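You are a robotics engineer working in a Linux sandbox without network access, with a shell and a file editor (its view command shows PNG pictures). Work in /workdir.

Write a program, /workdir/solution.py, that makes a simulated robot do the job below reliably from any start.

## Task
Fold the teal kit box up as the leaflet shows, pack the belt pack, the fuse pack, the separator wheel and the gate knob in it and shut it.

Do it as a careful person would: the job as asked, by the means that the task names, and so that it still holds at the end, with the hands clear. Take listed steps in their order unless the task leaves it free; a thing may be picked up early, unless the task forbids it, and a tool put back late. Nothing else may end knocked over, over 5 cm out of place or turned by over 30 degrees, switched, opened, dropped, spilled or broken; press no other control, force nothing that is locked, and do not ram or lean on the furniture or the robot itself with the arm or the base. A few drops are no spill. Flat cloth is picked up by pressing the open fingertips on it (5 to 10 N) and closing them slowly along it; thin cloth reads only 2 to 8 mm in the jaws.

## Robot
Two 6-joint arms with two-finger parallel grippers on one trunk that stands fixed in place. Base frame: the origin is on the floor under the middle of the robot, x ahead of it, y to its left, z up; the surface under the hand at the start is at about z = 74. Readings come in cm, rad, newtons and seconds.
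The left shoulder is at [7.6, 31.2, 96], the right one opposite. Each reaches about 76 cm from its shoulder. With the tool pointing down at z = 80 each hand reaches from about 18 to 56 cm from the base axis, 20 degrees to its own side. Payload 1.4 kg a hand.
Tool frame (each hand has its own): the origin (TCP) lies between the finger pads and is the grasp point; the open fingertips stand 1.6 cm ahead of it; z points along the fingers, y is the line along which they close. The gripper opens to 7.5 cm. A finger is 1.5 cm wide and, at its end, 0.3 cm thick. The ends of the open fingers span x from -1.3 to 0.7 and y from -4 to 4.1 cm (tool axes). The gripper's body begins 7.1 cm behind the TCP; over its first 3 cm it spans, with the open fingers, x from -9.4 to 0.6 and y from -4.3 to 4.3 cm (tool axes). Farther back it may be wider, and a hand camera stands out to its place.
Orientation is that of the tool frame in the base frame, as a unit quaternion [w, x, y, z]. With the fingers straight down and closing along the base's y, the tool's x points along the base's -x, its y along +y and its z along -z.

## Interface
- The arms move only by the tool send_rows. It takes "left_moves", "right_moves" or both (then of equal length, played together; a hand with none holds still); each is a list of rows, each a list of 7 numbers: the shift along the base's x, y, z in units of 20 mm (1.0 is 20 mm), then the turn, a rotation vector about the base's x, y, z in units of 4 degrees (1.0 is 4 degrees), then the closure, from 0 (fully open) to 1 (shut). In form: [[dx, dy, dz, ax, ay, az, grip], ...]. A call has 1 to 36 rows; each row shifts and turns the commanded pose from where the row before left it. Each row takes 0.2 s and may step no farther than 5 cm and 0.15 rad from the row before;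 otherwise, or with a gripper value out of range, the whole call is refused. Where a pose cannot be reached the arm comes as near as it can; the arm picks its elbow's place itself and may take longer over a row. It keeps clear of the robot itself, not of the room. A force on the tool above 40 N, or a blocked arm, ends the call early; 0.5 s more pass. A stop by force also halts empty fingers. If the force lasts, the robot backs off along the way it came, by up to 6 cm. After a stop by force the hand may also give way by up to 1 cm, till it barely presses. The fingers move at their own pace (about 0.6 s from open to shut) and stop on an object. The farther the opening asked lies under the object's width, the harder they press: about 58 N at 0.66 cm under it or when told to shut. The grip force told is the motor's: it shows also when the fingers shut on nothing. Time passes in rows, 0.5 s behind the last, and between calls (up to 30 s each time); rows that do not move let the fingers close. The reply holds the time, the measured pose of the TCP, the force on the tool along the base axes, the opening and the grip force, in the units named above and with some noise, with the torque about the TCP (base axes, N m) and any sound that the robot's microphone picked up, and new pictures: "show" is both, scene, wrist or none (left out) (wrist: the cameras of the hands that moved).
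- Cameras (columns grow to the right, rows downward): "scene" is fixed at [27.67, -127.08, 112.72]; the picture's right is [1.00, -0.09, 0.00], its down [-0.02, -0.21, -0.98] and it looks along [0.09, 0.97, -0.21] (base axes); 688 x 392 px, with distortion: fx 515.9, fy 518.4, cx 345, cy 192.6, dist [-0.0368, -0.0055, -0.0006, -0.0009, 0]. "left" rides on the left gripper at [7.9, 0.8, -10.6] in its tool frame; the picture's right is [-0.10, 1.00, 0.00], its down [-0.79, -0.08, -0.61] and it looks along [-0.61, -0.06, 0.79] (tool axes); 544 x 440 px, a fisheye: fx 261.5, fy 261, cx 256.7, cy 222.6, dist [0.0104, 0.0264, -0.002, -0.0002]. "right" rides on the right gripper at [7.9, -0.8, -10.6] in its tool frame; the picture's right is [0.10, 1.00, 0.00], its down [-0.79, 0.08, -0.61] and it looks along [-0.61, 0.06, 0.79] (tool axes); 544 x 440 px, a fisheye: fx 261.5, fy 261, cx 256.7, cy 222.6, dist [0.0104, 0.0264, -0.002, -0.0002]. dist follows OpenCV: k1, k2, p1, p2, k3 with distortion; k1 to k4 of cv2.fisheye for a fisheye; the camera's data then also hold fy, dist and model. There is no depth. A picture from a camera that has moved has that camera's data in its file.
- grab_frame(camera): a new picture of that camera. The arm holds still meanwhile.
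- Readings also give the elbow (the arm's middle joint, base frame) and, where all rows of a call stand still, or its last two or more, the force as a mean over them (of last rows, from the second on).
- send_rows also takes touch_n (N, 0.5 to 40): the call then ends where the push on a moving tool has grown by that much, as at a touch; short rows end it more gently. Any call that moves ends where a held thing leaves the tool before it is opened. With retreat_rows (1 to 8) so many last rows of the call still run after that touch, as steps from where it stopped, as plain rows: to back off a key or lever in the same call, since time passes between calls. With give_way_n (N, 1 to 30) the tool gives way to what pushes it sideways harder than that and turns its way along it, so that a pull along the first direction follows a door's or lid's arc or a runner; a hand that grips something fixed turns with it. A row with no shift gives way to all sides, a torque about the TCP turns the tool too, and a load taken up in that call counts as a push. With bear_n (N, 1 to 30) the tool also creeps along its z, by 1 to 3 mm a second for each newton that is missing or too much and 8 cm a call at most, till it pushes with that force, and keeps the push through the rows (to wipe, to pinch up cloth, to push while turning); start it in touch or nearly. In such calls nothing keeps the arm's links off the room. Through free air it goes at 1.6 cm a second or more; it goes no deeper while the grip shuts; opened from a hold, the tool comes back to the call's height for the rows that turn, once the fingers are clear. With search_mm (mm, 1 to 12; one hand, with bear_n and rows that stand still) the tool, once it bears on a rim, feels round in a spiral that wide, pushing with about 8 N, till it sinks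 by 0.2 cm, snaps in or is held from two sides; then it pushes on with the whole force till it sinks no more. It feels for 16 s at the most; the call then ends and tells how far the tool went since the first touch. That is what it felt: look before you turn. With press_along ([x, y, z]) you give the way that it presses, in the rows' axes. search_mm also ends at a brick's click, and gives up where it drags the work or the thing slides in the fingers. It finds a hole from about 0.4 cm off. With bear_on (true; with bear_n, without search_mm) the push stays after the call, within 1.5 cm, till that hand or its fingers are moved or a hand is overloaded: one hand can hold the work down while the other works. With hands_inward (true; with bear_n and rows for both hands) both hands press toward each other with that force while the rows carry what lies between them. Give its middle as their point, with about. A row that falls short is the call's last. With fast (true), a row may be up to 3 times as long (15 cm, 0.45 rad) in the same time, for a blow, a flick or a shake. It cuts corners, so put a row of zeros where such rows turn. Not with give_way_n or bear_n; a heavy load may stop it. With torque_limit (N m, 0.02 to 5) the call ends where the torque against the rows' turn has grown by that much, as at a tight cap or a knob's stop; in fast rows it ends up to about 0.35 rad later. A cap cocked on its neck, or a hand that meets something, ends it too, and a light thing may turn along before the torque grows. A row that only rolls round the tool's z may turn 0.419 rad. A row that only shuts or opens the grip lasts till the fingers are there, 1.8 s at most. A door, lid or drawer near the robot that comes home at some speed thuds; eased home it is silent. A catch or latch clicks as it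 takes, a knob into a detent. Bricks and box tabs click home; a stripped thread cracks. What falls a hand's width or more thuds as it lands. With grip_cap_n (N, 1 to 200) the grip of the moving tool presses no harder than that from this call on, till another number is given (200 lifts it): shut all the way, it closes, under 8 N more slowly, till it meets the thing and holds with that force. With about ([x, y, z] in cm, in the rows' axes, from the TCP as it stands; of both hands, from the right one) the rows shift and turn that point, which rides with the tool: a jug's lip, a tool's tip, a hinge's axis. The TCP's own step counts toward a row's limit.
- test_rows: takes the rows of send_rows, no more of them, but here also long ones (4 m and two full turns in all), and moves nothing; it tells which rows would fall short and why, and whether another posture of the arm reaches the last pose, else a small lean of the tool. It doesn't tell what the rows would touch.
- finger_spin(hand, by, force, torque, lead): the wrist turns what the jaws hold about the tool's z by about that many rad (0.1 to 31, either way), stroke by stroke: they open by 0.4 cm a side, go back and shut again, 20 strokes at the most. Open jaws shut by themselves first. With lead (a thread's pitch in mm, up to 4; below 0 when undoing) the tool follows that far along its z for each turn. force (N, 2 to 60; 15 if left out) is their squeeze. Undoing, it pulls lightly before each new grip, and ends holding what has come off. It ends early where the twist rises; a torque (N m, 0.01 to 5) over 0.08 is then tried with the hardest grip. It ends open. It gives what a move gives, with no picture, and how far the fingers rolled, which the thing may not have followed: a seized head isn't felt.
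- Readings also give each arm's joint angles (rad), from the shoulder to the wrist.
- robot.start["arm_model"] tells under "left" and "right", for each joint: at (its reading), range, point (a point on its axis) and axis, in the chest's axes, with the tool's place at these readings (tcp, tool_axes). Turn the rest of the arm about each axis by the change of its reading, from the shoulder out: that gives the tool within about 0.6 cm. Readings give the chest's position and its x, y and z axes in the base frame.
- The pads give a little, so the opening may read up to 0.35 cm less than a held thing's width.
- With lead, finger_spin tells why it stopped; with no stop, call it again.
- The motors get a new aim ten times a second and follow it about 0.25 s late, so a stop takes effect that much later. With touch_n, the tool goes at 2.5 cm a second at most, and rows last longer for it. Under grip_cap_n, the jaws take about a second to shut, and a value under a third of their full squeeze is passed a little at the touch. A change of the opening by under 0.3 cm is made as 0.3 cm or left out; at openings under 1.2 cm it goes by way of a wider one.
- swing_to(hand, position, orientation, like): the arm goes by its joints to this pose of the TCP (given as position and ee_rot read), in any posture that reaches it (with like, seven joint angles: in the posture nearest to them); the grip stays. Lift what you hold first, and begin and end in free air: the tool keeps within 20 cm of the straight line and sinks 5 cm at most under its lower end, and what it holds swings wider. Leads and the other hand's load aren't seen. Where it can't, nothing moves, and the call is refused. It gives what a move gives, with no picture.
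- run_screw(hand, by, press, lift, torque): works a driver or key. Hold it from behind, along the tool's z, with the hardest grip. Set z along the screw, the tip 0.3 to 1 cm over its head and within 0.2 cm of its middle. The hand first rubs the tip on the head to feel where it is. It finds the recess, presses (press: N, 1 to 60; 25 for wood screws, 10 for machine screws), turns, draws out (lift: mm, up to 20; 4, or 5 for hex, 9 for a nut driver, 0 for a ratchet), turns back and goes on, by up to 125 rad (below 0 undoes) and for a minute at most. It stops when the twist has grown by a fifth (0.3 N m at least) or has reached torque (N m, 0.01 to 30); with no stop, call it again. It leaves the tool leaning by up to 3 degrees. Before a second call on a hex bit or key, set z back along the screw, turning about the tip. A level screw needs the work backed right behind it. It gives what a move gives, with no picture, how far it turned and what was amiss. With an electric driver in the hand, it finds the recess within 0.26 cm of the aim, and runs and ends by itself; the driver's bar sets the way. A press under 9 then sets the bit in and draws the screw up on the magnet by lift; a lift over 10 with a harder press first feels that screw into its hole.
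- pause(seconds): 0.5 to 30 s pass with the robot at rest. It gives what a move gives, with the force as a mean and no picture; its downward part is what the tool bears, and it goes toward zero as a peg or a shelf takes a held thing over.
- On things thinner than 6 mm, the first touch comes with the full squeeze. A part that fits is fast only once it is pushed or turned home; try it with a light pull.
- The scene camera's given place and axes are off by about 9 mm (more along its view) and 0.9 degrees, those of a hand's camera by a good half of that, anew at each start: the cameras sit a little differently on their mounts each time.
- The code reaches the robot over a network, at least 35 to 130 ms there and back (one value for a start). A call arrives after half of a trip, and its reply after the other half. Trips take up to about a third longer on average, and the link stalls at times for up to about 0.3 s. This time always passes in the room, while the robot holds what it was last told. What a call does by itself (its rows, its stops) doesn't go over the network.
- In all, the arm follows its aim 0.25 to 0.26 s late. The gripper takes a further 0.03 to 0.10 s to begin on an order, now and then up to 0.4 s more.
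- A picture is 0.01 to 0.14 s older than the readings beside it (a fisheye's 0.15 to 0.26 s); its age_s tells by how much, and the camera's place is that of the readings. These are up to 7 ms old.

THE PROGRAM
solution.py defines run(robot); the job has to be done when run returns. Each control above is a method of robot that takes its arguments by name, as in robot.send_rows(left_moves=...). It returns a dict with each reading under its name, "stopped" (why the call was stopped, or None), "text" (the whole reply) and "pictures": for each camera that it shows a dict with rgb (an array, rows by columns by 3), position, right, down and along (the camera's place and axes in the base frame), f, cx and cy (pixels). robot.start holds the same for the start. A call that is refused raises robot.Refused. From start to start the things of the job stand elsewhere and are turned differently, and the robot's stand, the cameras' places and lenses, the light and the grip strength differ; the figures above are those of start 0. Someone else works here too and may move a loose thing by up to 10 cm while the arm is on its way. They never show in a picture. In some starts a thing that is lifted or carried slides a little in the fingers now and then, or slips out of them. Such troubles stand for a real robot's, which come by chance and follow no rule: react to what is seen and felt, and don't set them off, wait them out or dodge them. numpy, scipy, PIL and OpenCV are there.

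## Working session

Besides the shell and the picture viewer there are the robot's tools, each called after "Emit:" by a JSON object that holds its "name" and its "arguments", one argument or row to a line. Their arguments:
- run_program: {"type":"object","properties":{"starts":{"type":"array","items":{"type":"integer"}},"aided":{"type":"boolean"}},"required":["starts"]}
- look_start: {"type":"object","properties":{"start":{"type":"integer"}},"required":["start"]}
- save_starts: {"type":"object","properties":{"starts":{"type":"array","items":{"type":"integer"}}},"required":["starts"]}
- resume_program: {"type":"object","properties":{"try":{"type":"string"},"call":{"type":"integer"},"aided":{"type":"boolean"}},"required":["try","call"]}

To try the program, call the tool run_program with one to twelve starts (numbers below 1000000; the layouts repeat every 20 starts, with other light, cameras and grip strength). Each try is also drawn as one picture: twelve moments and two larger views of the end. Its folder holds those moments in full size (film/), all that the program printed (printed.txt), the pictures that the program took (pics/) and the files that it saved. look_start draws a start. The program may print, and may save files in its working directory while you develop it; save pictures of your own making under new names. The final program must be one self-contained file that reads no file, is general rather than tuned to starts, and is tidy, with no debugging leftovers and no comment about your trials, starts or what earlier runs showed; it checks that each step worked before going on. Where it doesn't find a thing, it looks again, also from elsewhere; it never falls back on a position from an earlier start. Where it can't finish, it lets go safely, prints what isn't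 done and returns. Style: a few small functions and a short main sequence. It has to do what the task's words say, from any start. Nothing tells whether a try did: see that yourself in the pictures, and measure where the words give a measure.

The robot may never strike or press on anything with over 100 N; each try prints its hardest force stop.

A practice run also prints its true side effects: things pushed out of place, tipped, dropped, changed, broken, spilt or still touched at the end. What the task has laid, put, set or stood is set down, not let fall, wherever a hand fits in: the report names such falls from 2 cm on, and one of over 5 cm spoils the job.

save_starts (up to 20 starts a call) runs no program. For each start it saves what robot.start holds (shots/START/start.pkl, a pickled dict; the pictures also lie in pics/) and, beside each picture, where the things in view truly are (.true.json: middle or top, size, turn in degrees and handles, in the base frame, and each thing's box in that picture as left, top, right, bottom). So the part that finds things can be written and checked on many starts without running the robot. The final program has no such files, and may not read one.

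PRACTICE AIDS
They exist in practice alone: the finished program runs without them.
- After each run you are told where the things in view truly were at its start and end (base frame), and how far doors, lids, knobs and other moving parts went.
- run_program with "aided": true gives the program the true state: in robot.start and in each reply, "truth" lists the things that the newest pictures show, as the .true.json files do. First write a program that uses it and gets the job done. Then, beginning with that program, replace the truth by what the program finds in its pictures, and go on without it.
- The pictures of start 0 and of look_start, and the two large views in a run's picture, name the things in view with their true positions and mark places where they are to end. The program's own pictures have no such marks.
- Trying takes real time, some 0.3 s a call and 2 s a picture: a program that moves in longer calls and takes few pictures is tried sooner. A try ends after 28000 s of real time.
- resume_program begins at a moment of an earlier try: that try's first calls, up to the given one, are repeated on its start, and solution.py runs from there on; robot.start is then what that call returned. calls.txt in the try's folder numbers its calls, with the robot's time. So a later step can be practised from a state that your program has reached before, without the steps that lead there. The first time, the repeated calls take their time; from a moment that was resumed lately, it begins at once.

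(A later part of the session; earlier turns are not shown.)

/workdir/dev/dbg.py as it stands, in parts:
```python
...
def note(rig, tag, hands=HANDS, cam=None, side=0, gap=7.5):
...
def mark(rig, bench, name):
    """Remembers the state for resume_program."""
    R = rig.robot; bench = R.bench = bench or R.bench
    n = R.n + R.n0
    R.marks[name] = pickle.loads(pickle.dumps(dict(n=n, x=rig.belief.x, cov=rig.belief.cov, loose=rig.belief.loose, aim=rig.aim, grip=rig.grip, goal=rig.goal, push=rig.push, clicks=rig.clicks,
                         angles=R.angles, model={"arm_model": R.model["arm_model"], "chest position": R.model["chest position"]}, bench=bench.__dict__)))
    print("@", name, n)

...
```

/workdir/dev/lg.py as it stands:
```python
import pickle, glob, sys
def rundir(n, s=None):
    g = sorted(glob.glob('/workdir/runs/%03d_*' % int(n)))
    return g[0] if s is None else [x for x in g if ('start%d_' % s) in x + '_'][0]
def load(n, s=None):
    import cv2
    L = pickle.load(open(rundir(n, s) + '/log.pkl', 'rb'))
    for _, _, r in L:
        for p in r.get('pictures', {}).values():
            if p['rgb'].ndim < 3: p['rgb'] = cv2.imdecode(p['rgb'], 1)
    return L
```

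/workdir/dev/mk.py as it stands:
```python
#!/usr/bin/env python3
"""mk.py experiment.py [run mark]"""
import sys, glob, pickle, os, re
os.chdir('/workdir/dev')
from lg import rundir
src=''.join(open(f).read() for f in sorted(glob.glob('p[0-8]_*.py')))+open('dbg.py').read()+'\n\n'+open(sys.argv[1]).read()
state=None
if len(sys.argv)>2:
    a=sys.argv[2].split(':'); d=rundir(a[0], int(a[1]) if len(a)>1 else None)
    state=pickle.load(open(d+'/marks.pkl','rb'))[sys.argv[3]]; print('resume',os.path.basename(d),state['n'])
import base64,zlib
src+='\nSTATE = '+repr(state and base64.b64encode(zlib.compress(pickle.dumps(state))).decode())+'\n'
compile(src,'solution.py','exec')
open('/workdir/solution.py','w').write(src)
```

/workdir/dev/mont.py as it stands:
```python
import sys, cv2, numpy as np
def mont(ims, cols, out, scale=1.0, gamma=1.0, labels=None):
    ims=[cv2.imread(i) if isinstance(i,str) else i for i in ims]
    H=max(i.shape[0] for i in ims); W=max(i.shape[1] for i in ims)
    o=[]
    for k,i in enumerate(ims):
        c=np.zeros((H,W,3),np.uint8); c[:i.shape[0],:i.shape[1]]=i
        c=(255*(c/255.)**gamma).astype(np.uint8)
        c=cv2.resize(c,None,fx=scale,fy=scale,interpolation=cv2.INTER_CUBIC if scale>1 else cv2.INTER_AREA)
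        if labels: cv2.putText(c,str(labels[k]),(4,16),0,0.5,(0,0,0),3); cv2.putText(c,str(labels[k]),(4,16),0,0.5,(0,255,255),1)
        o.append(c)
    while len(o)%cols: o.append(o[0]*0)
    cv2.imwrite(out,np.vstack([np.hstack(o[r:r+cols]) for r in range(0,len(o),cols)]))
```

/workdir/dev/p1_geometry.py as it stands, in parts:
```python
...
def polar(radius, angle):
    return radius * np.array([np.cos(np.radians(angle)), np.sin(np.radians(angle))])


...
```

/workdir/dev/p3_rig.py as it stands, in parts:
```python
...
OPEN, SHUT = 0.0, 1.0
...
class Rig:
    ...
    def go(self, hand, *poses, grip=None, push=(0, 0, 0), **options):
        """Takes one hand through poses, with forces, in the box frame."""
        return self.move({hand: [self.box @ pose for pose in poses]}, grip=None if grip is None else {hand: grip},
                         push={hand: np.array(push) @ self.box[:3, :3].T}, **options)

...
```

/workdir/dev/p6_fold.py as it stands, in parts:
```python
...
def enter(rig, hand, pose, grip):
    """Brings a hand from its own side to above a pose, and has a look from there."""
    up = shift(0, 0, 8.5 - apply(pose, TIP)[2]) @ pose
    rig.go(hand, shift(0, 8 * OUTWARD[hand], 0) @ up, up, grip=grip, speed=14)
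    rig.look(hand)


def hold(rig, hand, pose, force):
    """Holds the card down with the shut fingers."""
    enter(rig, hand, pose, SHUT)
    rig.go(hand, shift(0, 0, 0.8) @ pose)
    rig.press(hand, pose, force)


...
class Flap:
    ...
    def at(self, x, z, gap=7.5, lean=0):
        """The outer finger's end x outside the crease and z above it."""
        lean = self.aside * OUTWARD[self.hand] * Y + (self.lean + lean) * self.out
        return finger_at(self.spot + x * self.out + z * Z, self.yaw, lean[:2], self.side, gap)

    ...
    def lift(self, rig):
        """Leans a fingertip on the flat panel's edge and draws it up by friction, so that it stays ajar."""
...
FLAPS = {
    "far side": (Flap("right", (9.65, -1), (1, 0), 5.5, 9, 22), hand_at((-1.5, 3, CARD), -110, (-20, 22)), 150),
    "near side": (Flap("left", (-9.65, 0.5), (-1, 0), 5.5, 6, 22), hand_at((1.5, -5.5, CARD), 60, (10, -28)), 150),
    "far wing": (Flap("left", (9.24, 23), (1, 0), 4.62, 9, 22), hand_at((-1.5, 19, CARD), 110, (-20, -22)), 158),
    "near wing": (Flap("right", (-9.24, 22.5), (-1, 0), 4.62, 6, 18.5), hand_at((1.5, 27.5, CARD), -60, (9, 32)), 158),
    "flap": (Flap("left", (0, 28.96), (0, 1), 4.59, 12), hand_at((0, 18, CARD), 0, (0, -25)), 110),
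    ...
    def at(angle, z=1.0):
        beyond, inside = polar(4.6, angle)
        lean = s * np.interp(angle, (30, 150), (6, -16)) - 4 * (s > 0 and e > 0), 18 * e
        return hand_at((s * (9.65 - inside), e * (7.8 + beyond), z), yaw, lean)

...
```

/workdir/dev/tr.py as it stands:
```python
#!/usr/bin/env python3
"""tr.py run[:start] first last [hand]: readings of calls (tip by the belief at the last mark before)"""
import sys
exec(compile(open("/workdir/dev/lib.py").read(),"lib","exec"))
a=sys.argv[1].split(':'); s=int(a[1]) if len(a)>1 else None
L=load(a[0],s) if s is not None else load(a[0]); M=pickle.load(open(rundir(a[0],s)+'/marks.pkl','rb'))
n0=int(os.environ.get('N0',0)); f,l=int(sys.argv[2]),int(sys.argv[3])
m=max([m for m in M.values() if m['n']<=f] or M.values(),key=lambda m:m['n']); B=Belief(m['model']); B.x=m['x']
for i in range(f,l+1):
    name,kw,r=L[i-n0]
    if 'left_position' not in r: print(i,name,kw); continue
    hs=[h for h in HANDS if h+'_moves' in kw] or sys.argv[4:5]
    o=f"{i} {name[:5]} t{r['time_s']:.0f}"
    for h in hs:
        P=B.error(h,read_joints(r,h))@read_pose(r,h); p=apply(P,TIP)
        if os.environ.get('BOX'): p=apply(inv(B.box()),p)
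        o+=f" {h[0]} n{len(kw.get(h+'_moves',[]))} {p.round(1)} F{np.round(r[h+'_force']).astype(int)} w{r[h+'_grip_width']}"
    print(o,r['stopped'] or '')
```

Emit:
{"name": "resume_program", "arguments": {
  "try": "056_start7",
  "call": 291,
  "aided": true
}}

```text
start 7: the program ran to its end; ended at 1678 s after 661 calls; force stops 1, the hardest at 43 N; side effects: none; picture: runs/057_start7/film.png
truly, at the start (base frame, cm): teal kit box middle [33.8, -2.8, 74.1], turned 13.0 degrees; belt pack middle [61.7, 39.8, 74.9], turned -46.0 degrees; teal kit box inside top [33.7, -2.6, 74.3], turned 13.0 degrees; fuse pack middle [41.7, 32.3, 74.8], turned -117.0 degrees; separator wheel middle [29.7, -37.4, 74.9], turned 55.0 degrees; gate knob middle [45.6, -39.8, 75.0], turned 88.0 degrees; teal kit box back wall middle [31.3, 7.9, 74.1], turned to -0.0 degrees (shut 90.0, open 0.0); teal kit box lid middle [29.0, 18.0, 74.1], turned to 0.0 degrees (shut 90.0, open 0.0); teal kit box front wall middle [36.2, -13.4, 74.1], turned to -0.0 degrees (shut 90.0, open 0.0); teal kit box wall top middle [36.9, -16.4, 74.1], turned to -0.0 degrees (shut 90.0, open 0.0); teal kit box left front ear middle [24.1, -16.0, 74.1], turned to -0.0 degrees (shut 90.0, open 0.0); teal kit box right lid wing middle [39.9, 20.9, 74.1], turned to 0.0 degrees (shut 90.0, open 0.0); teal kit box inner wall middle [37.6, -19.4, 74.1], turned to -0.0 degrees (shut 90.0, open 0.0); teal kit box right back ear middle [43.4, 10.5, 74.1], turned to 0.0 degrees (shut 90.0, open 0.0); teal kit box left lid wing middle [17.9, 15.8, 74.1], turned to 0.0 degrees (shut 90.0, open 0.0); teal kit box left side middle [21.7, -5.6, 74.1], turned to 0.0 degrees (shut 90.0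, open 0.0)
truly, at the end (base frame, cm): teal kit box middle [35.3, -40.2, 74.1], turned -26.0 degrees; belt pack middle [51.2, 40.2, 74.9], turned -44.0 degrees; teal kit box inside top [35.4, -40.0, 74.3], turned -26.0 degrees; fuse pack middle [41.1, 35.6, 74.8], turned -111.0 degrees; separator wheel middle [36.2, -52.2, 74.9], turned 11.0 degrees; gate knob middle [47.7, -41.6, 75.0], turned 108.0 degrees; teal kit box left lid wing middle [35.5, -19.4, 81.0], turned to 101.3 degrees (shut 90.0, open 0.0); teal kit box lid flap middle [46.2, -17.4, 86.0], turned to 69.2 degrees (shut 90.0, open 0.0); teal kit box left back ear middle [32.6, -30.4, 76.8], turned to 93.0 degrees (shut 90.0, open 0.0); teal kit box lid middle [43.9, -22.3, 79.2], turned to 32.6 degrees (shut 90.0, open 0.0); teal kit box right lid wing middle [51.3, -27.0, 81.0], turned to 102.6 degrees (shut 90.0, open 0.0); teal kit box right back ear middle [44.7, -36.1, 76.9], turned to 91.2 degrees (shut 90.0, open 0.0); teal kit box left side middle [26.6, -36.0, 76.9], turned to 91.0 degrees (shut 90.0, open 0.0); teal kit box back wall middle [40.0, -30.3, 74.4], turned to 4.3 degrees (shut 90.0, open 0.0); teal kit box wall top middle [31.9, -47.2, 79.6], turned to 93.3 degrees (shut 90.0, open 0.0); teal kit box right side middle [44.0, -44.3, 76.9], turned to 90.3 degrees (shut 90.0, open 0.0)
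truly, parts that move: teal kit box back wall turns from 90 (shut) to 0 (open) degrees: -0 at the start, -0.2 to 6.5 on the way, 4.3 at the end; teal kit box lid turns from 90 (shut) to 0 (open) degrees: 0 at the start, -1.2 to 48.4 on the way, 32.6 at the end; teal kit box front wall turns from 90 (shut) to 0 (open) degrees: -0 at the start, -0 to 90.4 on the way, 89.5 at the end; teal kit box wall top turns from 90 (shut) to 0 (open) degrees: -0 at the start, -0.2 to 97.6 on the way, 93.3 at the end; teal kit box left front ear turns from 90 (shut) to 0 (open) degrees: -0 at the start, -55.1 to 172 on the way, 89.6 at the end; teal kit box right lid wing turns from 90 (shut) to 0 (open) degrees: 0 at the start, 0 to 172 on the way, 102.6 at the end; teal kit box inner wall turns from 90 (shut) to 0 (open) degrees: -0 at the start, -0 to 110.2 on the way, 86 at the end; teal kit box right back ear turns from 90 (shut) to 0 (open) degrees: 0 at the start, -49.9 to 172 on the way, 91.2 at the end
 F (0 12 2)
824 over       l (-0.4 29.4 1.7) off (-0.4 1.4 -0.9) F (3 4 1) | newi=102 fl=72 (41.1 -10.8 3 0)
826 over       l (-0.4 29.2 1.8) off (-0.4 1.1 -0.8) F (3 5 0) | fl=79 (41.1 -10.8 3 0)
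828 over       l (-0.4 28.8 1.8) off (-0.4 0.8 -0.8) F (2 7 0) | fl=88 (41.1 -10.8 3 0)
830 over       l (-0.4 28.5 1.9) off (-0.4 0.5 -0.7) F (-5 9 -3) | fl=98 (41.1 -10.8 3 0)
832 bent       l (-0.3 27.5 2.2) off (-0.3 -0.6 -0.3) F (-2 4 0) | fl=122 (41.1 -10.8 3 0)
839 seen     t 1463 box (41.3 -11.1 3.4) true (41.1 -11.3 3) | ri 94/90 in 85/90 fl 70/70 nesi 91/92 | 251/226 285/239 324/285
@ flap 840
856 dragged  t 1486 box (38.8 -5.6 1) true (38.7 -5.8 1) | ri 94/90 in 85/90 newi 102/95 | 220/268 238/235 236/245
869 pinched 0.26 l (-0.2 29.8 1.5) off (-0.2 0 -0.5) F (2 1 3)
   ! 876 ['stopped in row 30 (left hand): the force on the tool passed its limit at 43 N (the readings are from after the stop); the commanded pose is now the me']
877 pushed     l (-0.3 20.5 11.1) off (0 0.4 -0.1) F (0 4 5) | li=48 fl=69 (38.8 -9.4 0 0)
885 seen     t 1559 box (39.6 -6 0.3) true (38.8 -6.3 0) | ri 93/90 in 86/90 ba -0/9 li 32/26 fl 68/65 nesi 91/85 newi 101/79 nebaea 93/97 fasi 90/96 fawi 103/106 | 276/275 165/179 270/306
@ back_wall 886
Again: the box is not as expected.
894 seen     t 1576 box (37.4 -14.8 -8) true (37.2 -14.8 -8) | ri 93/89 in 86/90 ba 5/5 li 33/33 fl 70/69 nesi 91/91 newi 101/89 nebaea 94/93 fasi 90/91 fawi 103/103 | 30/180 131/137 259/259
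@ back_wall_ 895
Again: the box is not as expected.
903 seen     t 1594 box (34.8 -22.9 -16.7) true (34.6 -23 -17) | ri 93/89 in 86/90 ba 5/7 li 33/29 newi 101/92 | 36/176 138/133 254/247
@ back_wall__ 904
Again: the box is not as expected.
912 seen     t 1612 box (34.4 -31 -20.2) true (34.2 -31.1 -20) | ri 93/89 in 86/90 ba 4/2 li 35/34 newi 101/91 | 47/187 155/148 276/266
@ back_wall___ 913
916 things gate d0.6 (45.1 -39.8 175) (-0.5 0) sepa d0.2 (35.9 -42.6 45) (0.2 0.2)
Again: the separator wheel has been moved.
921 things sepa d0.8 (35.9 -42.8 90) (0.2 0)
927 things sepa d0.9 (35.8 -43.1 90) (0.2 0.2)
931 things sepa d0.8 (35.9 -43.1 90) (0.4 0.2)
942 things sepa d0.4 (36.8 -49.6 45) (0.3 0.2)
Again: the box is not as expected.
951 seen     t 1672 box (35.6 -40.3 -25.4) true (35.3 -40.2 -26) | ri 93/89 in 86/90 ba 4/9 li 33/22 newi 101/87 fasi 90/93 | 91/233 181/180 282/299
@ back_wall____ 952
FAILED ['run:1520', 'job:1413', 'fold_up:1409', 'work_lid:1393', 'repeat:974'] Failed('the back wall does not stay up')
```

```bash
cd /workdir/dev; grep -v "^@" ../runs/057_start7/printed.txt | awk '$1+0<=824' | cut -c1-150 | head -150 | awk 'NR<62'; grep "^@" ../runs/057_start7/printed.txt | tr '\n' ' '
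```

```text
308 dragged  t 539 box (37.1 -10.8 0.9) true (37 -11 1) | nesi 84/84 nefrea 89/88 nebaea 89/88 fasi 78/78 fafrea 89/88 fabaea 87/88 | 253/262 213/211 
322 over       r (9.3 -1.3 3.2) off (2.4 -0.3 -0.3) F (10 0 3) | nefrea=89 fabaea=87 nesi=84 fafrea=89 fasi=92 nebaea=89 (36.9 -11.1 0 0)
324 over       r (9.2 -1.3 3.2) off (2.3 -0.3 -0.2) F (4 -4 1) |  (36.9 -11.1 0 0)
326 over       r (9.1 -1.2 3.2) off (2.2 -0.2 -0.3) F (12 -3 2) |  (36.9 -11.1 0 0)
328 over       r (9 -1.3 3.2) off (2 -0.3 -0.3) F (16 -2 1) |  (36.9 -11.1 0 0)
331 bent       r (9.2 -0.9 1.3) off (2.9 0.1 -0.6) F (5 -2 8) |  (36.9 -11.1 0 0)
338 seen     t 593 box (36.6 -10.7 0) true (36.4 -10.8 0) | fasi 91/91 fafrea 89/-22 fabaea 87/-22 | 201/203 100/116 130/198
354 dragged  t 614 box (39.4 -11.4 0.1) true (39.3 -11.5 0) | fafrea 89/-22 fabaea 87/-22 | 228/269 208/245 228/279
369 over       l (-8.8 0.6 3.4) off (-1.9 0.1 0) F (-11 5 4) | nesi=92 (39.7 -11.4 -1 0)
371 over       l (-8.7 0.6 3.5) off (-1.7 0.1 0) F (-13 6 3) |  (39.7 -11.4 -1 0)
373 over       l (-8.7 0.6 3.5) off (-1.7 0.1 0) F (-11 2 2) |  (39.8 -11.4 -2 0)
375 over       l (-8.1 0.8 3.5) off (-1.2 0.3 0) F (-10 0 1) |  (40.2 -11.3 -3 0)
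378 bent       l (-8.4 1.2 1.4) off (-2 0.7 -0.5) F (-7 -1 6) |  (40.3 -11.3 -3 0)
385 seen     t 670 box (40.6 -11.4 -2.5) true (40.5 -11.5 -3) | nesi 92/91 nefrea 88/-1 nebaea 89/-31 fafrea 86/-22 fabaea 87/-22 | 203/115 202/234 30
396 ear        l (-9 3.7 1) off (-0.4 0.4 0) F (6 -2 -2) | nesi=82 fafrea=86 fasi=88 nebaea=172 (40.4 -11.4 -2 0)
403 seen     t 712 box (40.7 -11.2 -2.2) true (40.4 -11.4 -2) | nesi 81/81 nefrea 88/1 nebaea 94/93 fafrea 85/-31 fabaea 87/-22 | 278/375 338/327 360/
414 ear        r (-9 -3.5 0.9) off (-0.5 -0.1 -0.1) F (4 -1 -2) | nefrea=172 nebaea=94 (40.4 -11.4 -2 0)
421 seen     t 754 box (40.8 -11.4 -2.2) true (40.5 -11.4 -3) | nefrea 93/94 fafrea 85/-31 fabaea 87/-22 | 209/252 224/355 243/392
439 dragged  t 777 box (37.8 -9.1 0.2) true (37.6 -9.3 0) | fasi 88/87 fafrea 85/-31 fabaea 87/-22 | 232/267 198/253 231/275
451 ear        l (8.7 3.3 1.6) off (0.2 0 0.6) F (-6 3 3) | nefrea=93 fabaea=172 fasi=77 (37.6 -9.3 0 0)
458 seen     t 819 box (37.9 -9.1 0.4) true (37.6 -9.3 0) | fasi 77/77 fafrea 85/-31 fabaea 92/92 | 154/152 138/169 191/222
470 ear        r (8.8 -3 1.3) off (0.3 0.3 0.3) F (-6 -2 4) | fabaea=92 fafrea=172 fasi=73 (37.7 -9.3 0 0)
477 seen     t 864 box (37.8 -9.2 0.1) true (37.7 -9.3 0) | fasi 73/73 fafrea 94/94 | 122/132 140/146 177/175
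490 nudge      r (9.5 -7.2 3.1) off (-0.5 -0.2 -0.4) F (10 -1 -3) | fafrea=94 fasi=92 (37.6 -9.4 0 0)
495 nudge      r (-10 -7.1 3.5) off (-0.1 -0.1 0) F (-8 -1 0) | nesi=92 (37.8 -9.4 0 0)
503 down       r (0.2 -20.9 -0.3) off (0.2 0 0.1) F (-1 1 12)
504 edge       r (0.2 -19.3 0.8) off (0.2 0.2 -0.2) F (1 -9 -4)
505 lifted     r (0.3 -17 4.6) off (0.3 0.3 0.1) F (4 -9 5)
509 up         r (0 -7.9 9.7) off (0 0.6 0.1) F (-3 -2 -1) | fr=75 ri=19 in=18 (37.8 -9.4 1 0)
511 over       r (0.1 -3.3 5.9) off (0.1 0.7 0.4) F (0 1 6) | fr=87 ri=64 in=28 (37.8 -9.4 1 0)
   ! 513 ['stopped in row 8 (right hand): the held thing left the tool; the commanded pose is now the measured one']
515 low        r (-0.4 -5 1.6) off (0.4 0.1 0.3) F (0 0 6) | ri=98 in=53 fafrea=90 (37.8 -9.4 1 0)
   ! 521 ['stopped in row 3 (right hand): the held thing left the tool; the commanded pose is now the measured one']
523 pinch 0.86 r (-0.7 -7.4 2.1) off (0.1 0.2 0) F (7 3 0) | fr=90 ri=71 nefrea=90 in=109 (37.8 -9.5 0 0)
528 pushed 0.86 r (-1.2 -7.6 1.3) off (-0.4 -0.2 0.3) F (0 0 34) |  (37.8 -9.5 0 0)
536 seen     t 974 box (37.9 -9.3 0.5) true (37.8 -9.3 0) | fr 90/91 ri 76/79 in 103/90 nesi 91/91 nefrea 90/85 fasi 91/91 fafrea 90/85 | 229/233 203/
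   ! 542 ['heard: click, click']
545 seat 2     r (-5.3 -7.6 5.2) off (-0.3 0.2 -0.4) F (0 1 28) | ri=95 in=84 (37.8 -9.3 0 0)
552 seat 2     r (4.5 -7.6 5) off (-0.5 0.2 -0.6) F (-2 1 29) |  (37.8 -9.3 0 0)
558 seen     t 1011 box (38 -9.3 0.4) true (37.8 -9.3 0) | ri 95/79 in 84/90 nefrea 90/85 fafrea 90/84 | 203/165 204/196 294/301
571 down       l (14.9 23.3 -0.2) off (-0.2 0.3 0.2) F (1 0 15)
572 edge       l (13.6 23.2 0.2) off (-0.2 0.2 -0.7) F (13 0 -3)
573 lifted     l (12.1 23.2 3.3) off (0.1 0.2 -0.3) F (13 0 3)
577 over       l (8.8 23.1 2.3) off (1.6 0.1 -0.3) F (1 1 5) | fawi=100 (37.8 -9.3 1 0)
579 over       l (8.2 23.1 2.2) off (1 0.1 -0.4) F (1 1 1) | fawi=115 (37.8 -9.3 1 0)
581 over       l (6.9 23.2 2.3) off (-0.3 0.2 -0.3) F (5 -1 1) | fawi=142 (37.8 -9.3 1 0)
584 bent       l (5.9 23.6 0.3) off (-0.6 0.6 -0.9) F (-2 1 5) | fawi=73 (37.8 -9.3 1 0)
591 seen     t 1072 box (37.8 -9.7 1.8) true (37.5 -9.9 2) | ri 95/90 in 84/90 nefrea 90/90 fawi 60/59 fafrea 90/90 | 141/149 140/134 174/168
605 over       l (7.4 23.5 2.5) off (0.2 0.5 -0.1) F (-1 1 4) | fawi=130 (37.5 -9.9 2 0)
608 bent       l (6.3 23.5 0.5) off (-0.1 0.5 -0.4) F (-2 2 12) | fawi=172 (37.6 -9.9 2 0)
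615 seen     t 1122 box (37.5 -10.1 2.7) true (37.3 -10.4 3) | ri 95/90 in 84/90 fawi 103/104 | 142/146 146/142 180/176
633 dragged  t 1145 box (39.5 -10.6 2.8) true (39.3 -10.5 3) | ri 95/90 in 84/90 | 256/284 237/236 259/297
645 down       r (-15.6 21.8 -0.2) off (-0.4 -0.7 0.2) F (-1 -3 13)
646 edge       r (-13.4 21.9 0.3) off (0.4 -0.6 -0.5) F (-7 0 -3)
647 lifted     r (-11.8 21.5 3.2) off (0.1 -1 -0.4) F (-11 -3 2)
651 over       r (-11.6 22.3 2.1) off (-4.4 -0.2 -0.5) F (-10 4 7) | fawi=103 newi=39 (40.8 -10.7 5 0)
653 over       r (-11.4 22.3 2.2) off (-4.2 -0.2 -0.4) F (-14 1 8) |  (40.8 -10.7 5 0)
655 over       r (-11.2 22.2 2.3) off (-4 -0.3 -0.3) F (-14 3 10) | newi=42 (40.8 -10.7 5 0)
657 over       r (-10.8 22.2 2.3) off (-3.6 -0.3 -0.3) F (-16 -1 11) |  (41.4 -10.7 5 0)
660 bent       r (-11 21.4 0.2) off (-4.4 -1.1 -1) F (-14 -1 12) | newi=14 (43.1 -10.8 7 0)
667 seen     t 1206 box (43.3 -10.4 7.1) true (43.1 -10.7 7) | ri 95/90 in 85/90 newi 21/21 | 108/103 310/305 344/337
@ far_side 339 @ near_side 386 @ near_back_ear 404 @ near_front_ear 422 @ far_back_ear 459 @ far_front_ear 478 @ rolled 537 @ front_wall 559 @ far_wing 592 @ far_wing_ 616 @ near_wing 668 @ near_wing_ 749 @ flap 840 @ back_wall 886 @ back_wall_ 895 @ back_wall__ 904 @ back_wall___ 913 @ back_wall____ 952 
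```

```bash
cd /workdir/dev; N0=291 ./tr.py 57 866 880 left | cut -c1-120; N0=32 ./tr.py 56 523 537 left| cut -c1-120; grep -n -A22 "def bend\|def raise_flap" old/p5* old/p6* e31.py | head -60
```

```text
866 pause t1504 l n0 [38.1 26.7 81.8] F[ 4  2 -1] w3.81 
867 grab_frame {'camera': 'left'}
868 send_ t1508 l n9 [38.1 24.5 75.7] F[0 1 2] w3.81 
869 send_ t1511 l n1 [38.2 24.1 75.7] F[2 1 3] w0.26 
870 send_ t1518 l n29 [38.3 14.7 93. ] F[-5  6 -2] w0.26 
871 pause t1521 l n0 [38.3 14.7 93.1] F[-5  5 -1] w0.26 
872 send_ t1524 l n14 [38.  21.6 85.4] F[3 0 0] w0.26 
873 send_ t1525 l n1 [38.1 21.5 85.3] F[-3  0  0] w3.78 
874 send_ t1527 l n5 [38.5 21.9 89.9] F[ 0  0 -1] w3.78 
875 send_ t1529 l n8 [37.9 27.2 77. ] F[0 0 2] w0.0 
876 send_ t1536 l n36 [38.3 14.4 85.4] F[0 4 3] w0.0 stopped in row 30 (left hand): the force on the tool passed its lim
877 send_ t1538 r n8 [ 39.1 -17.4  76.8] F[ -3 -10   3] w0.0 
878 grab_frame {'camera': 'right'}
879 pause t1542 l n0 [38.2 14.8 85.3] F[2 5 5] w0.0 
880 send_ t1549 l n31 [38.4 20.8 84.8] F[-3 -1 -1] w0.0 
523 pause t954 l n0 [37.4 28.3 82.2] F[ 4  2 -1] w3.81 
524 grab_frame {'camera': 'left'}
525 send_ t957 l n10 [37.8 25.  75.9] F[1 1 2] w3.81 
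526 send_ t961 l n1 [37.9 24.7 76. ] F[0 0 4] w0.26 
527 send_ t967 l n29 [38.2 15.  93.3] F[-3  4 -1] w0.26 
528 pause t971 l n0 [38.2 15.  93.3] F[-4  3  0] w0.26 
529 send_ t974 l n14 [37.9 22.1 85.8] F[0 0 2] w0.26 
530 send_ t975 l n1 [37.9 21.9 85.8] F[-4  0  1] w3.78 
531 send_ t977 l n5 [38.2 23.5 90.1] F[ 1  0 -2] w3.78 
532 send_ t979 l n8 [37.7 26.8 77.6] F[-1  0  1] w0.0 
533 send_ t987 l n36 [37.8  3.7 86.8] F[-5  3  0] w0.0 
534 send_ t989 l n6 [37.9 -0.1 86.6] F[-6  4  0] w0.0 
535 grab_frame {'camera': 'right'}
536 pause t993 l n0 [37.9 -0.1 86.6] F[-4  3  1] w0.0 
537 send_ t998 l n21 [38.  21.5 84.7] F[-3  0  0] w0.0 grep: old/p5*: No such file or directory
grep: old/p6*: No such file or directory
```

```bash
cd /workdir/dev; cat > e40.py <<'E'
def main(rig, bench):
    flap, holder, angle = FLAPS["far wing"]
    enter(rig, "left", flap.at(flap.length + 1, 0), OPEN); hold(rig, "right", holder, 24)
    flap.lift(rig)
    self, hand, length = flap, "left", flap.length; height = length - 2
    rig.go(hand, self.at(length + 1, 2.2), self.at(length + 0.9, 0.1), push=[0 * Z, -2 * Z], grip=OPEN, speed=5)
    note(rig, "under", [hand], side=self.side, cam=hand)
    for a in (17, 30, 45, 60, 70):
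        rig.go(hand, self.at(*polar(length, a) - (0, 1.1)), push=-4 * self.out, speed=4)
        note(rig, f"arc{a}", [hand], side=self.side, cam=hand)
    rig.go(hand, self.at(0.5, height, 6, 4), self.at(-0.6, height, 4.5, 8), grip=[0.2, 0.4], push=-4 * self.out, speed=4)
    mark(rig, bench, "upright")
    x = height / np.tan(np.radians(128))
    for push in 4, 6:
        rig.go(hand, self.at(x, height, 3, 10), grip=0.6, push=-push * self.out, speed=4)
        note(rig, "over", [hand], side=self.side, cam=hand)
    normal = polar(1, angle + 94)
    a, b = np.array([x, height]), polar(length - 1.7, angle + 4) - 0.25 * normal
    n = normal[0] * self.out + normal[1] * Z
    for t in 0.25, 0.5, 0.75, 1:
        rig.go(hand, self.at(*(a + t * (b - a)), 3, 10), push=(1 - t) * -6 * self.out + t * 3.5 * n, speed=4)
        note(rig, f"t{t}", [hand], side=self.side, cam=hand)
    for f in 5, 6.5, 8:
        rig.go(hand, self.at(*b, 3, 10), push=f * n, speed=4)
        note(rig, f"f{f}", [hand], side=self.side, cam=hand)
E
./mk.py e40.py 57 front_wall
```

```text
resume 057_start7 559
```

Emit:
{"name": "resume_program", "arguments": {
  "try": "057_start7",
  "call": 559,
  "aided": true
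}}

```text
start 7: the program ran to its end; ended at 1056 s after 45 calls; force stops 0; side effects: kit box lid is still touched; picture: runs/058_start7/film.png
truly, at the start (base frame, cm): teal kit box middle [33.8, -2.8, 74.1], turned 13.0 degrees; belt pack middle [61.7, 39.8, 74.9], turned -46.0 degrees; teal kit box inside top [33.7, -2.6, 74.3], turned 13.0 degrees; fuse pack middle [41.7, 32.3, 74.8], turned -117.0 degrees; separator wheel middle [29.7, -37.4, 74.9], turned 55.0 degrees; gate knob middle [45.6, -39.8, 75.0], turned 88.0 degrees; teal kit box back wall middle [31.3, 7.9, 74.1], turned to -0.0 degrees (shut 90.0, open 0.0); teal kit box lid middle [29.0, 18.0, 74.1], turned to 0.0 degrees (shut 90.0, open 0.0); teal kit box front wall middle [36.2, -13.4, 74.1], turned to -0.0 degrees (shut 90.0, open 0.0); teal kit box wall top middle [36.9, -16.4, 74.1], turned to -0.0 degrees (shut 90.0, open 0.0); teal kit box left front ear middle [24.1, -16.0, 74.1], turned to -0.0 degrees (shut 90.0, open 0.0); teal kit box right lid wing middle [39.9, 20.9, 74.1], turned to 0.0 degrees (shut 90.0, open 0.0); teal kit box inner wall middle [37.6, -19.4, 74.1], turned to -0.0 degrees (shut 90.0, open 0.0); teal kit box right back ear middle [43.4, 10.5, 74.1], turned to 0.0 degrees (shut 90.0, open 0.0); teal kit box left lid wing middle [17.9, 15.8, 74.1], turned to 0.0 degrees (shut 90.0, open 0.0); teal kit box left side middle [21.7, -5.6, 74.1], turned to 0.0 degrees (shut 90.0, open 0.0)
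truly, at the end (base frame, cm): teal kit box middle [37.9, -9.3, 74.2], turned 1.0 degrees; belt pack middle [51.2, 40.2, 74.9], turned -44.0 degrees; teal kit box inside top [37.9, -9.1, 74.3], turned 1.0 degrees; fuse pack middle [41.1, 35.6, 74.8], turned -111.0 degrees; separator wheel middle [36.5, -37.6, 74.9], turned 56.0 degrees; gate knob middle [45.6, -39.8, 75.0], turned 88.0 degrees; teal kit box lid middle [37.6, 12.0, 74.1], turned to 0.1 degrees (shut 90.0, open 0.0); teal kit box right lid wing middle [47.4, 12.5, 76.2], turned to 72.8 degrees (shut 90.0, open 0.0); teal kit box back wall middle [37.7, 1.6, 74.1], turned to -0.1 degrees (shut 90.0, open 0.0); teal kit box lid flap middle [37.5, 22.0, 74.2], turned to 0.4 degrees (shut 90.0, open 0.0); teal kit box left lid wing middle [26.3, 12.3, 74.2], turned to 0.6 degrees (shut 90.0, open 0.0); teal kit box left back ear middle [31.1, -1.7, 76.8], turned to 93.3 degrees (shut 90.0, open 0.0); teal kit box right back ear middle [44.4, -1.5, 76.9], turned to 91.9 degrees (shut 90.0, open 0.0); teal kit box left side middle [28.3, -9.4, 76.9], turned to 91.2 degrees (shut 90.0, open 0.0); teal kit box right side middle [47.5, -9.2, 76.9], turned to 90.6 degrees (shut 90.0, open 0.0); teal kit box inner wall middle [37.9, -16.7, 76.9], turned to 84.5 degrees (shut 90.0, open 0.0)
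truly, parts that move: teal kit box back wall turns from 90 (shut) to 0 (open) degrees: -0 at the start, -0.1 to 0.3 on the way, -0.1 at the end; teal kit box lid turns from 90 (shut) to 0 (open) degrees: 0 at the start, -0.2 to 0.1 on the way, 0.1 at the end; teal kit box front wall turns from 90 (shut) to 0 (open) degrees: -0 at the start, -0 to 90 on the way, 89.5 at the end; teal kit box wall top turns from 90 (shut) to 0 (open) degrees: -0 at the start, -0.2 to 97.6 on the way, 94.8 at the end; teal kit box left front ear turns from 90 (shut) to 0 (open) degrees: -0 at the start, -0 to 172 on the way, 89.6 at the end; teal kit box right lid wing turns from 90 (shut) to 0 (open) degrees: 0 at the start, 0 to 139.1 on the way, 72.8 at the end; teal kit box inner wall turns from 90 (shut) to 0 (open) degrees: -0 at the start, -0 to 110.2 on the way, 84.5 at the end; teal kit box right back ear turns from 90 (shut) to 0 (open) degrees: 0 at the start, 0 to 172 on the way, 91.9 at the end
570 down       l (15 23.3 -0.2) off (-0.2 0.3 0.2) F (1 0 16)
571 edge       l (13.6 23.2 0.3) off (-0.2 0.2 -0.6) F (11 0 -3)
572 lifted     l (12.1 23.2 3.3) off (0.1 0.2 -0.3) F (12 0 2)
574 under      l (14.5 23.4 0) off (-0.2 0.4 -0.1) F (3 0 6) | fr=90 ri=95 nefrea=90 fawi=20 in=84 fabaea=92 nesi=91 fafrea=90 fasi=91 nebaea=93 (37.8 -9.3 1 0)
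576 arc17      l (13.6 23.2 0) off (-0.1 0.2 -0.3) F (5 1 2) |  (37.8 -9.3 1 0)
578 arc30      l (13.2 23.3 0.6) off (0 0.3 -0.6) F (10 -1 -2) | fawi=28 (37.8 -9.3 1 0)
580 arc45      l (12.5 23.3 1.6) off (0 0.3 -0.6) F (10 0 0) | fawi=42 (37.8 -9.3 1 0)
582 arc60      l (11.5 23.3 2.5) off (0 0.3 -0.4) F (9 -1 0) | fawi=58 (37.8 -9.3 1 0)
584 arc70      l (10.5 23.3 2.8) off (-0.3 0.3 -0.5) F (8 0 1) | fawi=72 (37.8 -9.3 1 0)
@ upright 586
587 over       l (8 23.2 2.2) off (0.8 0.2 -0.4) F (0 0 1) | fawi=120 (37.8 -9.3 1 0)
589 over       l (7 23.3 2.3) off (-0.2 0.3 -0.3) F (6 -1 1) | fawi=139 (37.8 -9.3 1 0)
591 t0.25      l (4.3 23.9 2.5) off (-2.8 0.9 0.3) F (-3 0 2) | fawi=74 (37.8 -9.3 1 0)
593 t0.5       l (4.7 23.6 2) off (-2.1 0.6 0.2) F (-1 2 2) |  (37.9 -9.3 1 0)
595 t0.75      l (5.2 23.5 1.3) off (-1.5 0.5 -0.2) F (2 0 2) |  (37.9 -9.3 1 0)
597 t1         l (6.1 23.3 0.7) off (-0.4 0.3 -0.4) F (0 0 2) |  (37.9 -9.3 1 0)
599 f5         l (6.2 23.4 0.5) off (-0.4 0.4 -0.6) F (-5 1 0) |  (37.9 -9.3 1 0)
601 f6.5       l (6.1 23.6 0.4) off (-0.4 0.6 -0.7) F (0 0 2) |  (37.9 -9.3 1 0)
603 f8         l (6 23.6 0.3) off (-0.6 0.6 -0.8) F (-1 1 3) |  (37.9 -9.3 1 0)
DONE
```

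```bash
cd /workdir/dev; cat > zoom.py <<'E'
from lib import *
import sys
# zoom.py run x0 y0 size calls...
a=sys.argv[1].split(':'); L=load(a[0],int(a[1]) if len(a)>1 else None); n0=int(os.environ.get('N0',0)); x0,y0,w=map(int,sys.argv[2:5])
ims=[];lab=[]
for i in map(int,sys.argv[5:]):
    for c,p in L[i-n0][2]['pictures'].items():
        im=p['rgb'][y0:y0+w,x0:x0+w,::-1]; im=np.uint8(255*(im/255.)**0.7)
        ims.append(cv2.resize(im,(480,480),interpolation=cv2.INTER_CUBIC)); lab.append(f"{i} {c}")
mont(ims,min(3,len(ims)),'/tmp/a.png',1.0,1.0,lab)
E
N0=559 python3 zoom.py 58 200 90 220 588 590 592
```

```text
(no output)
```

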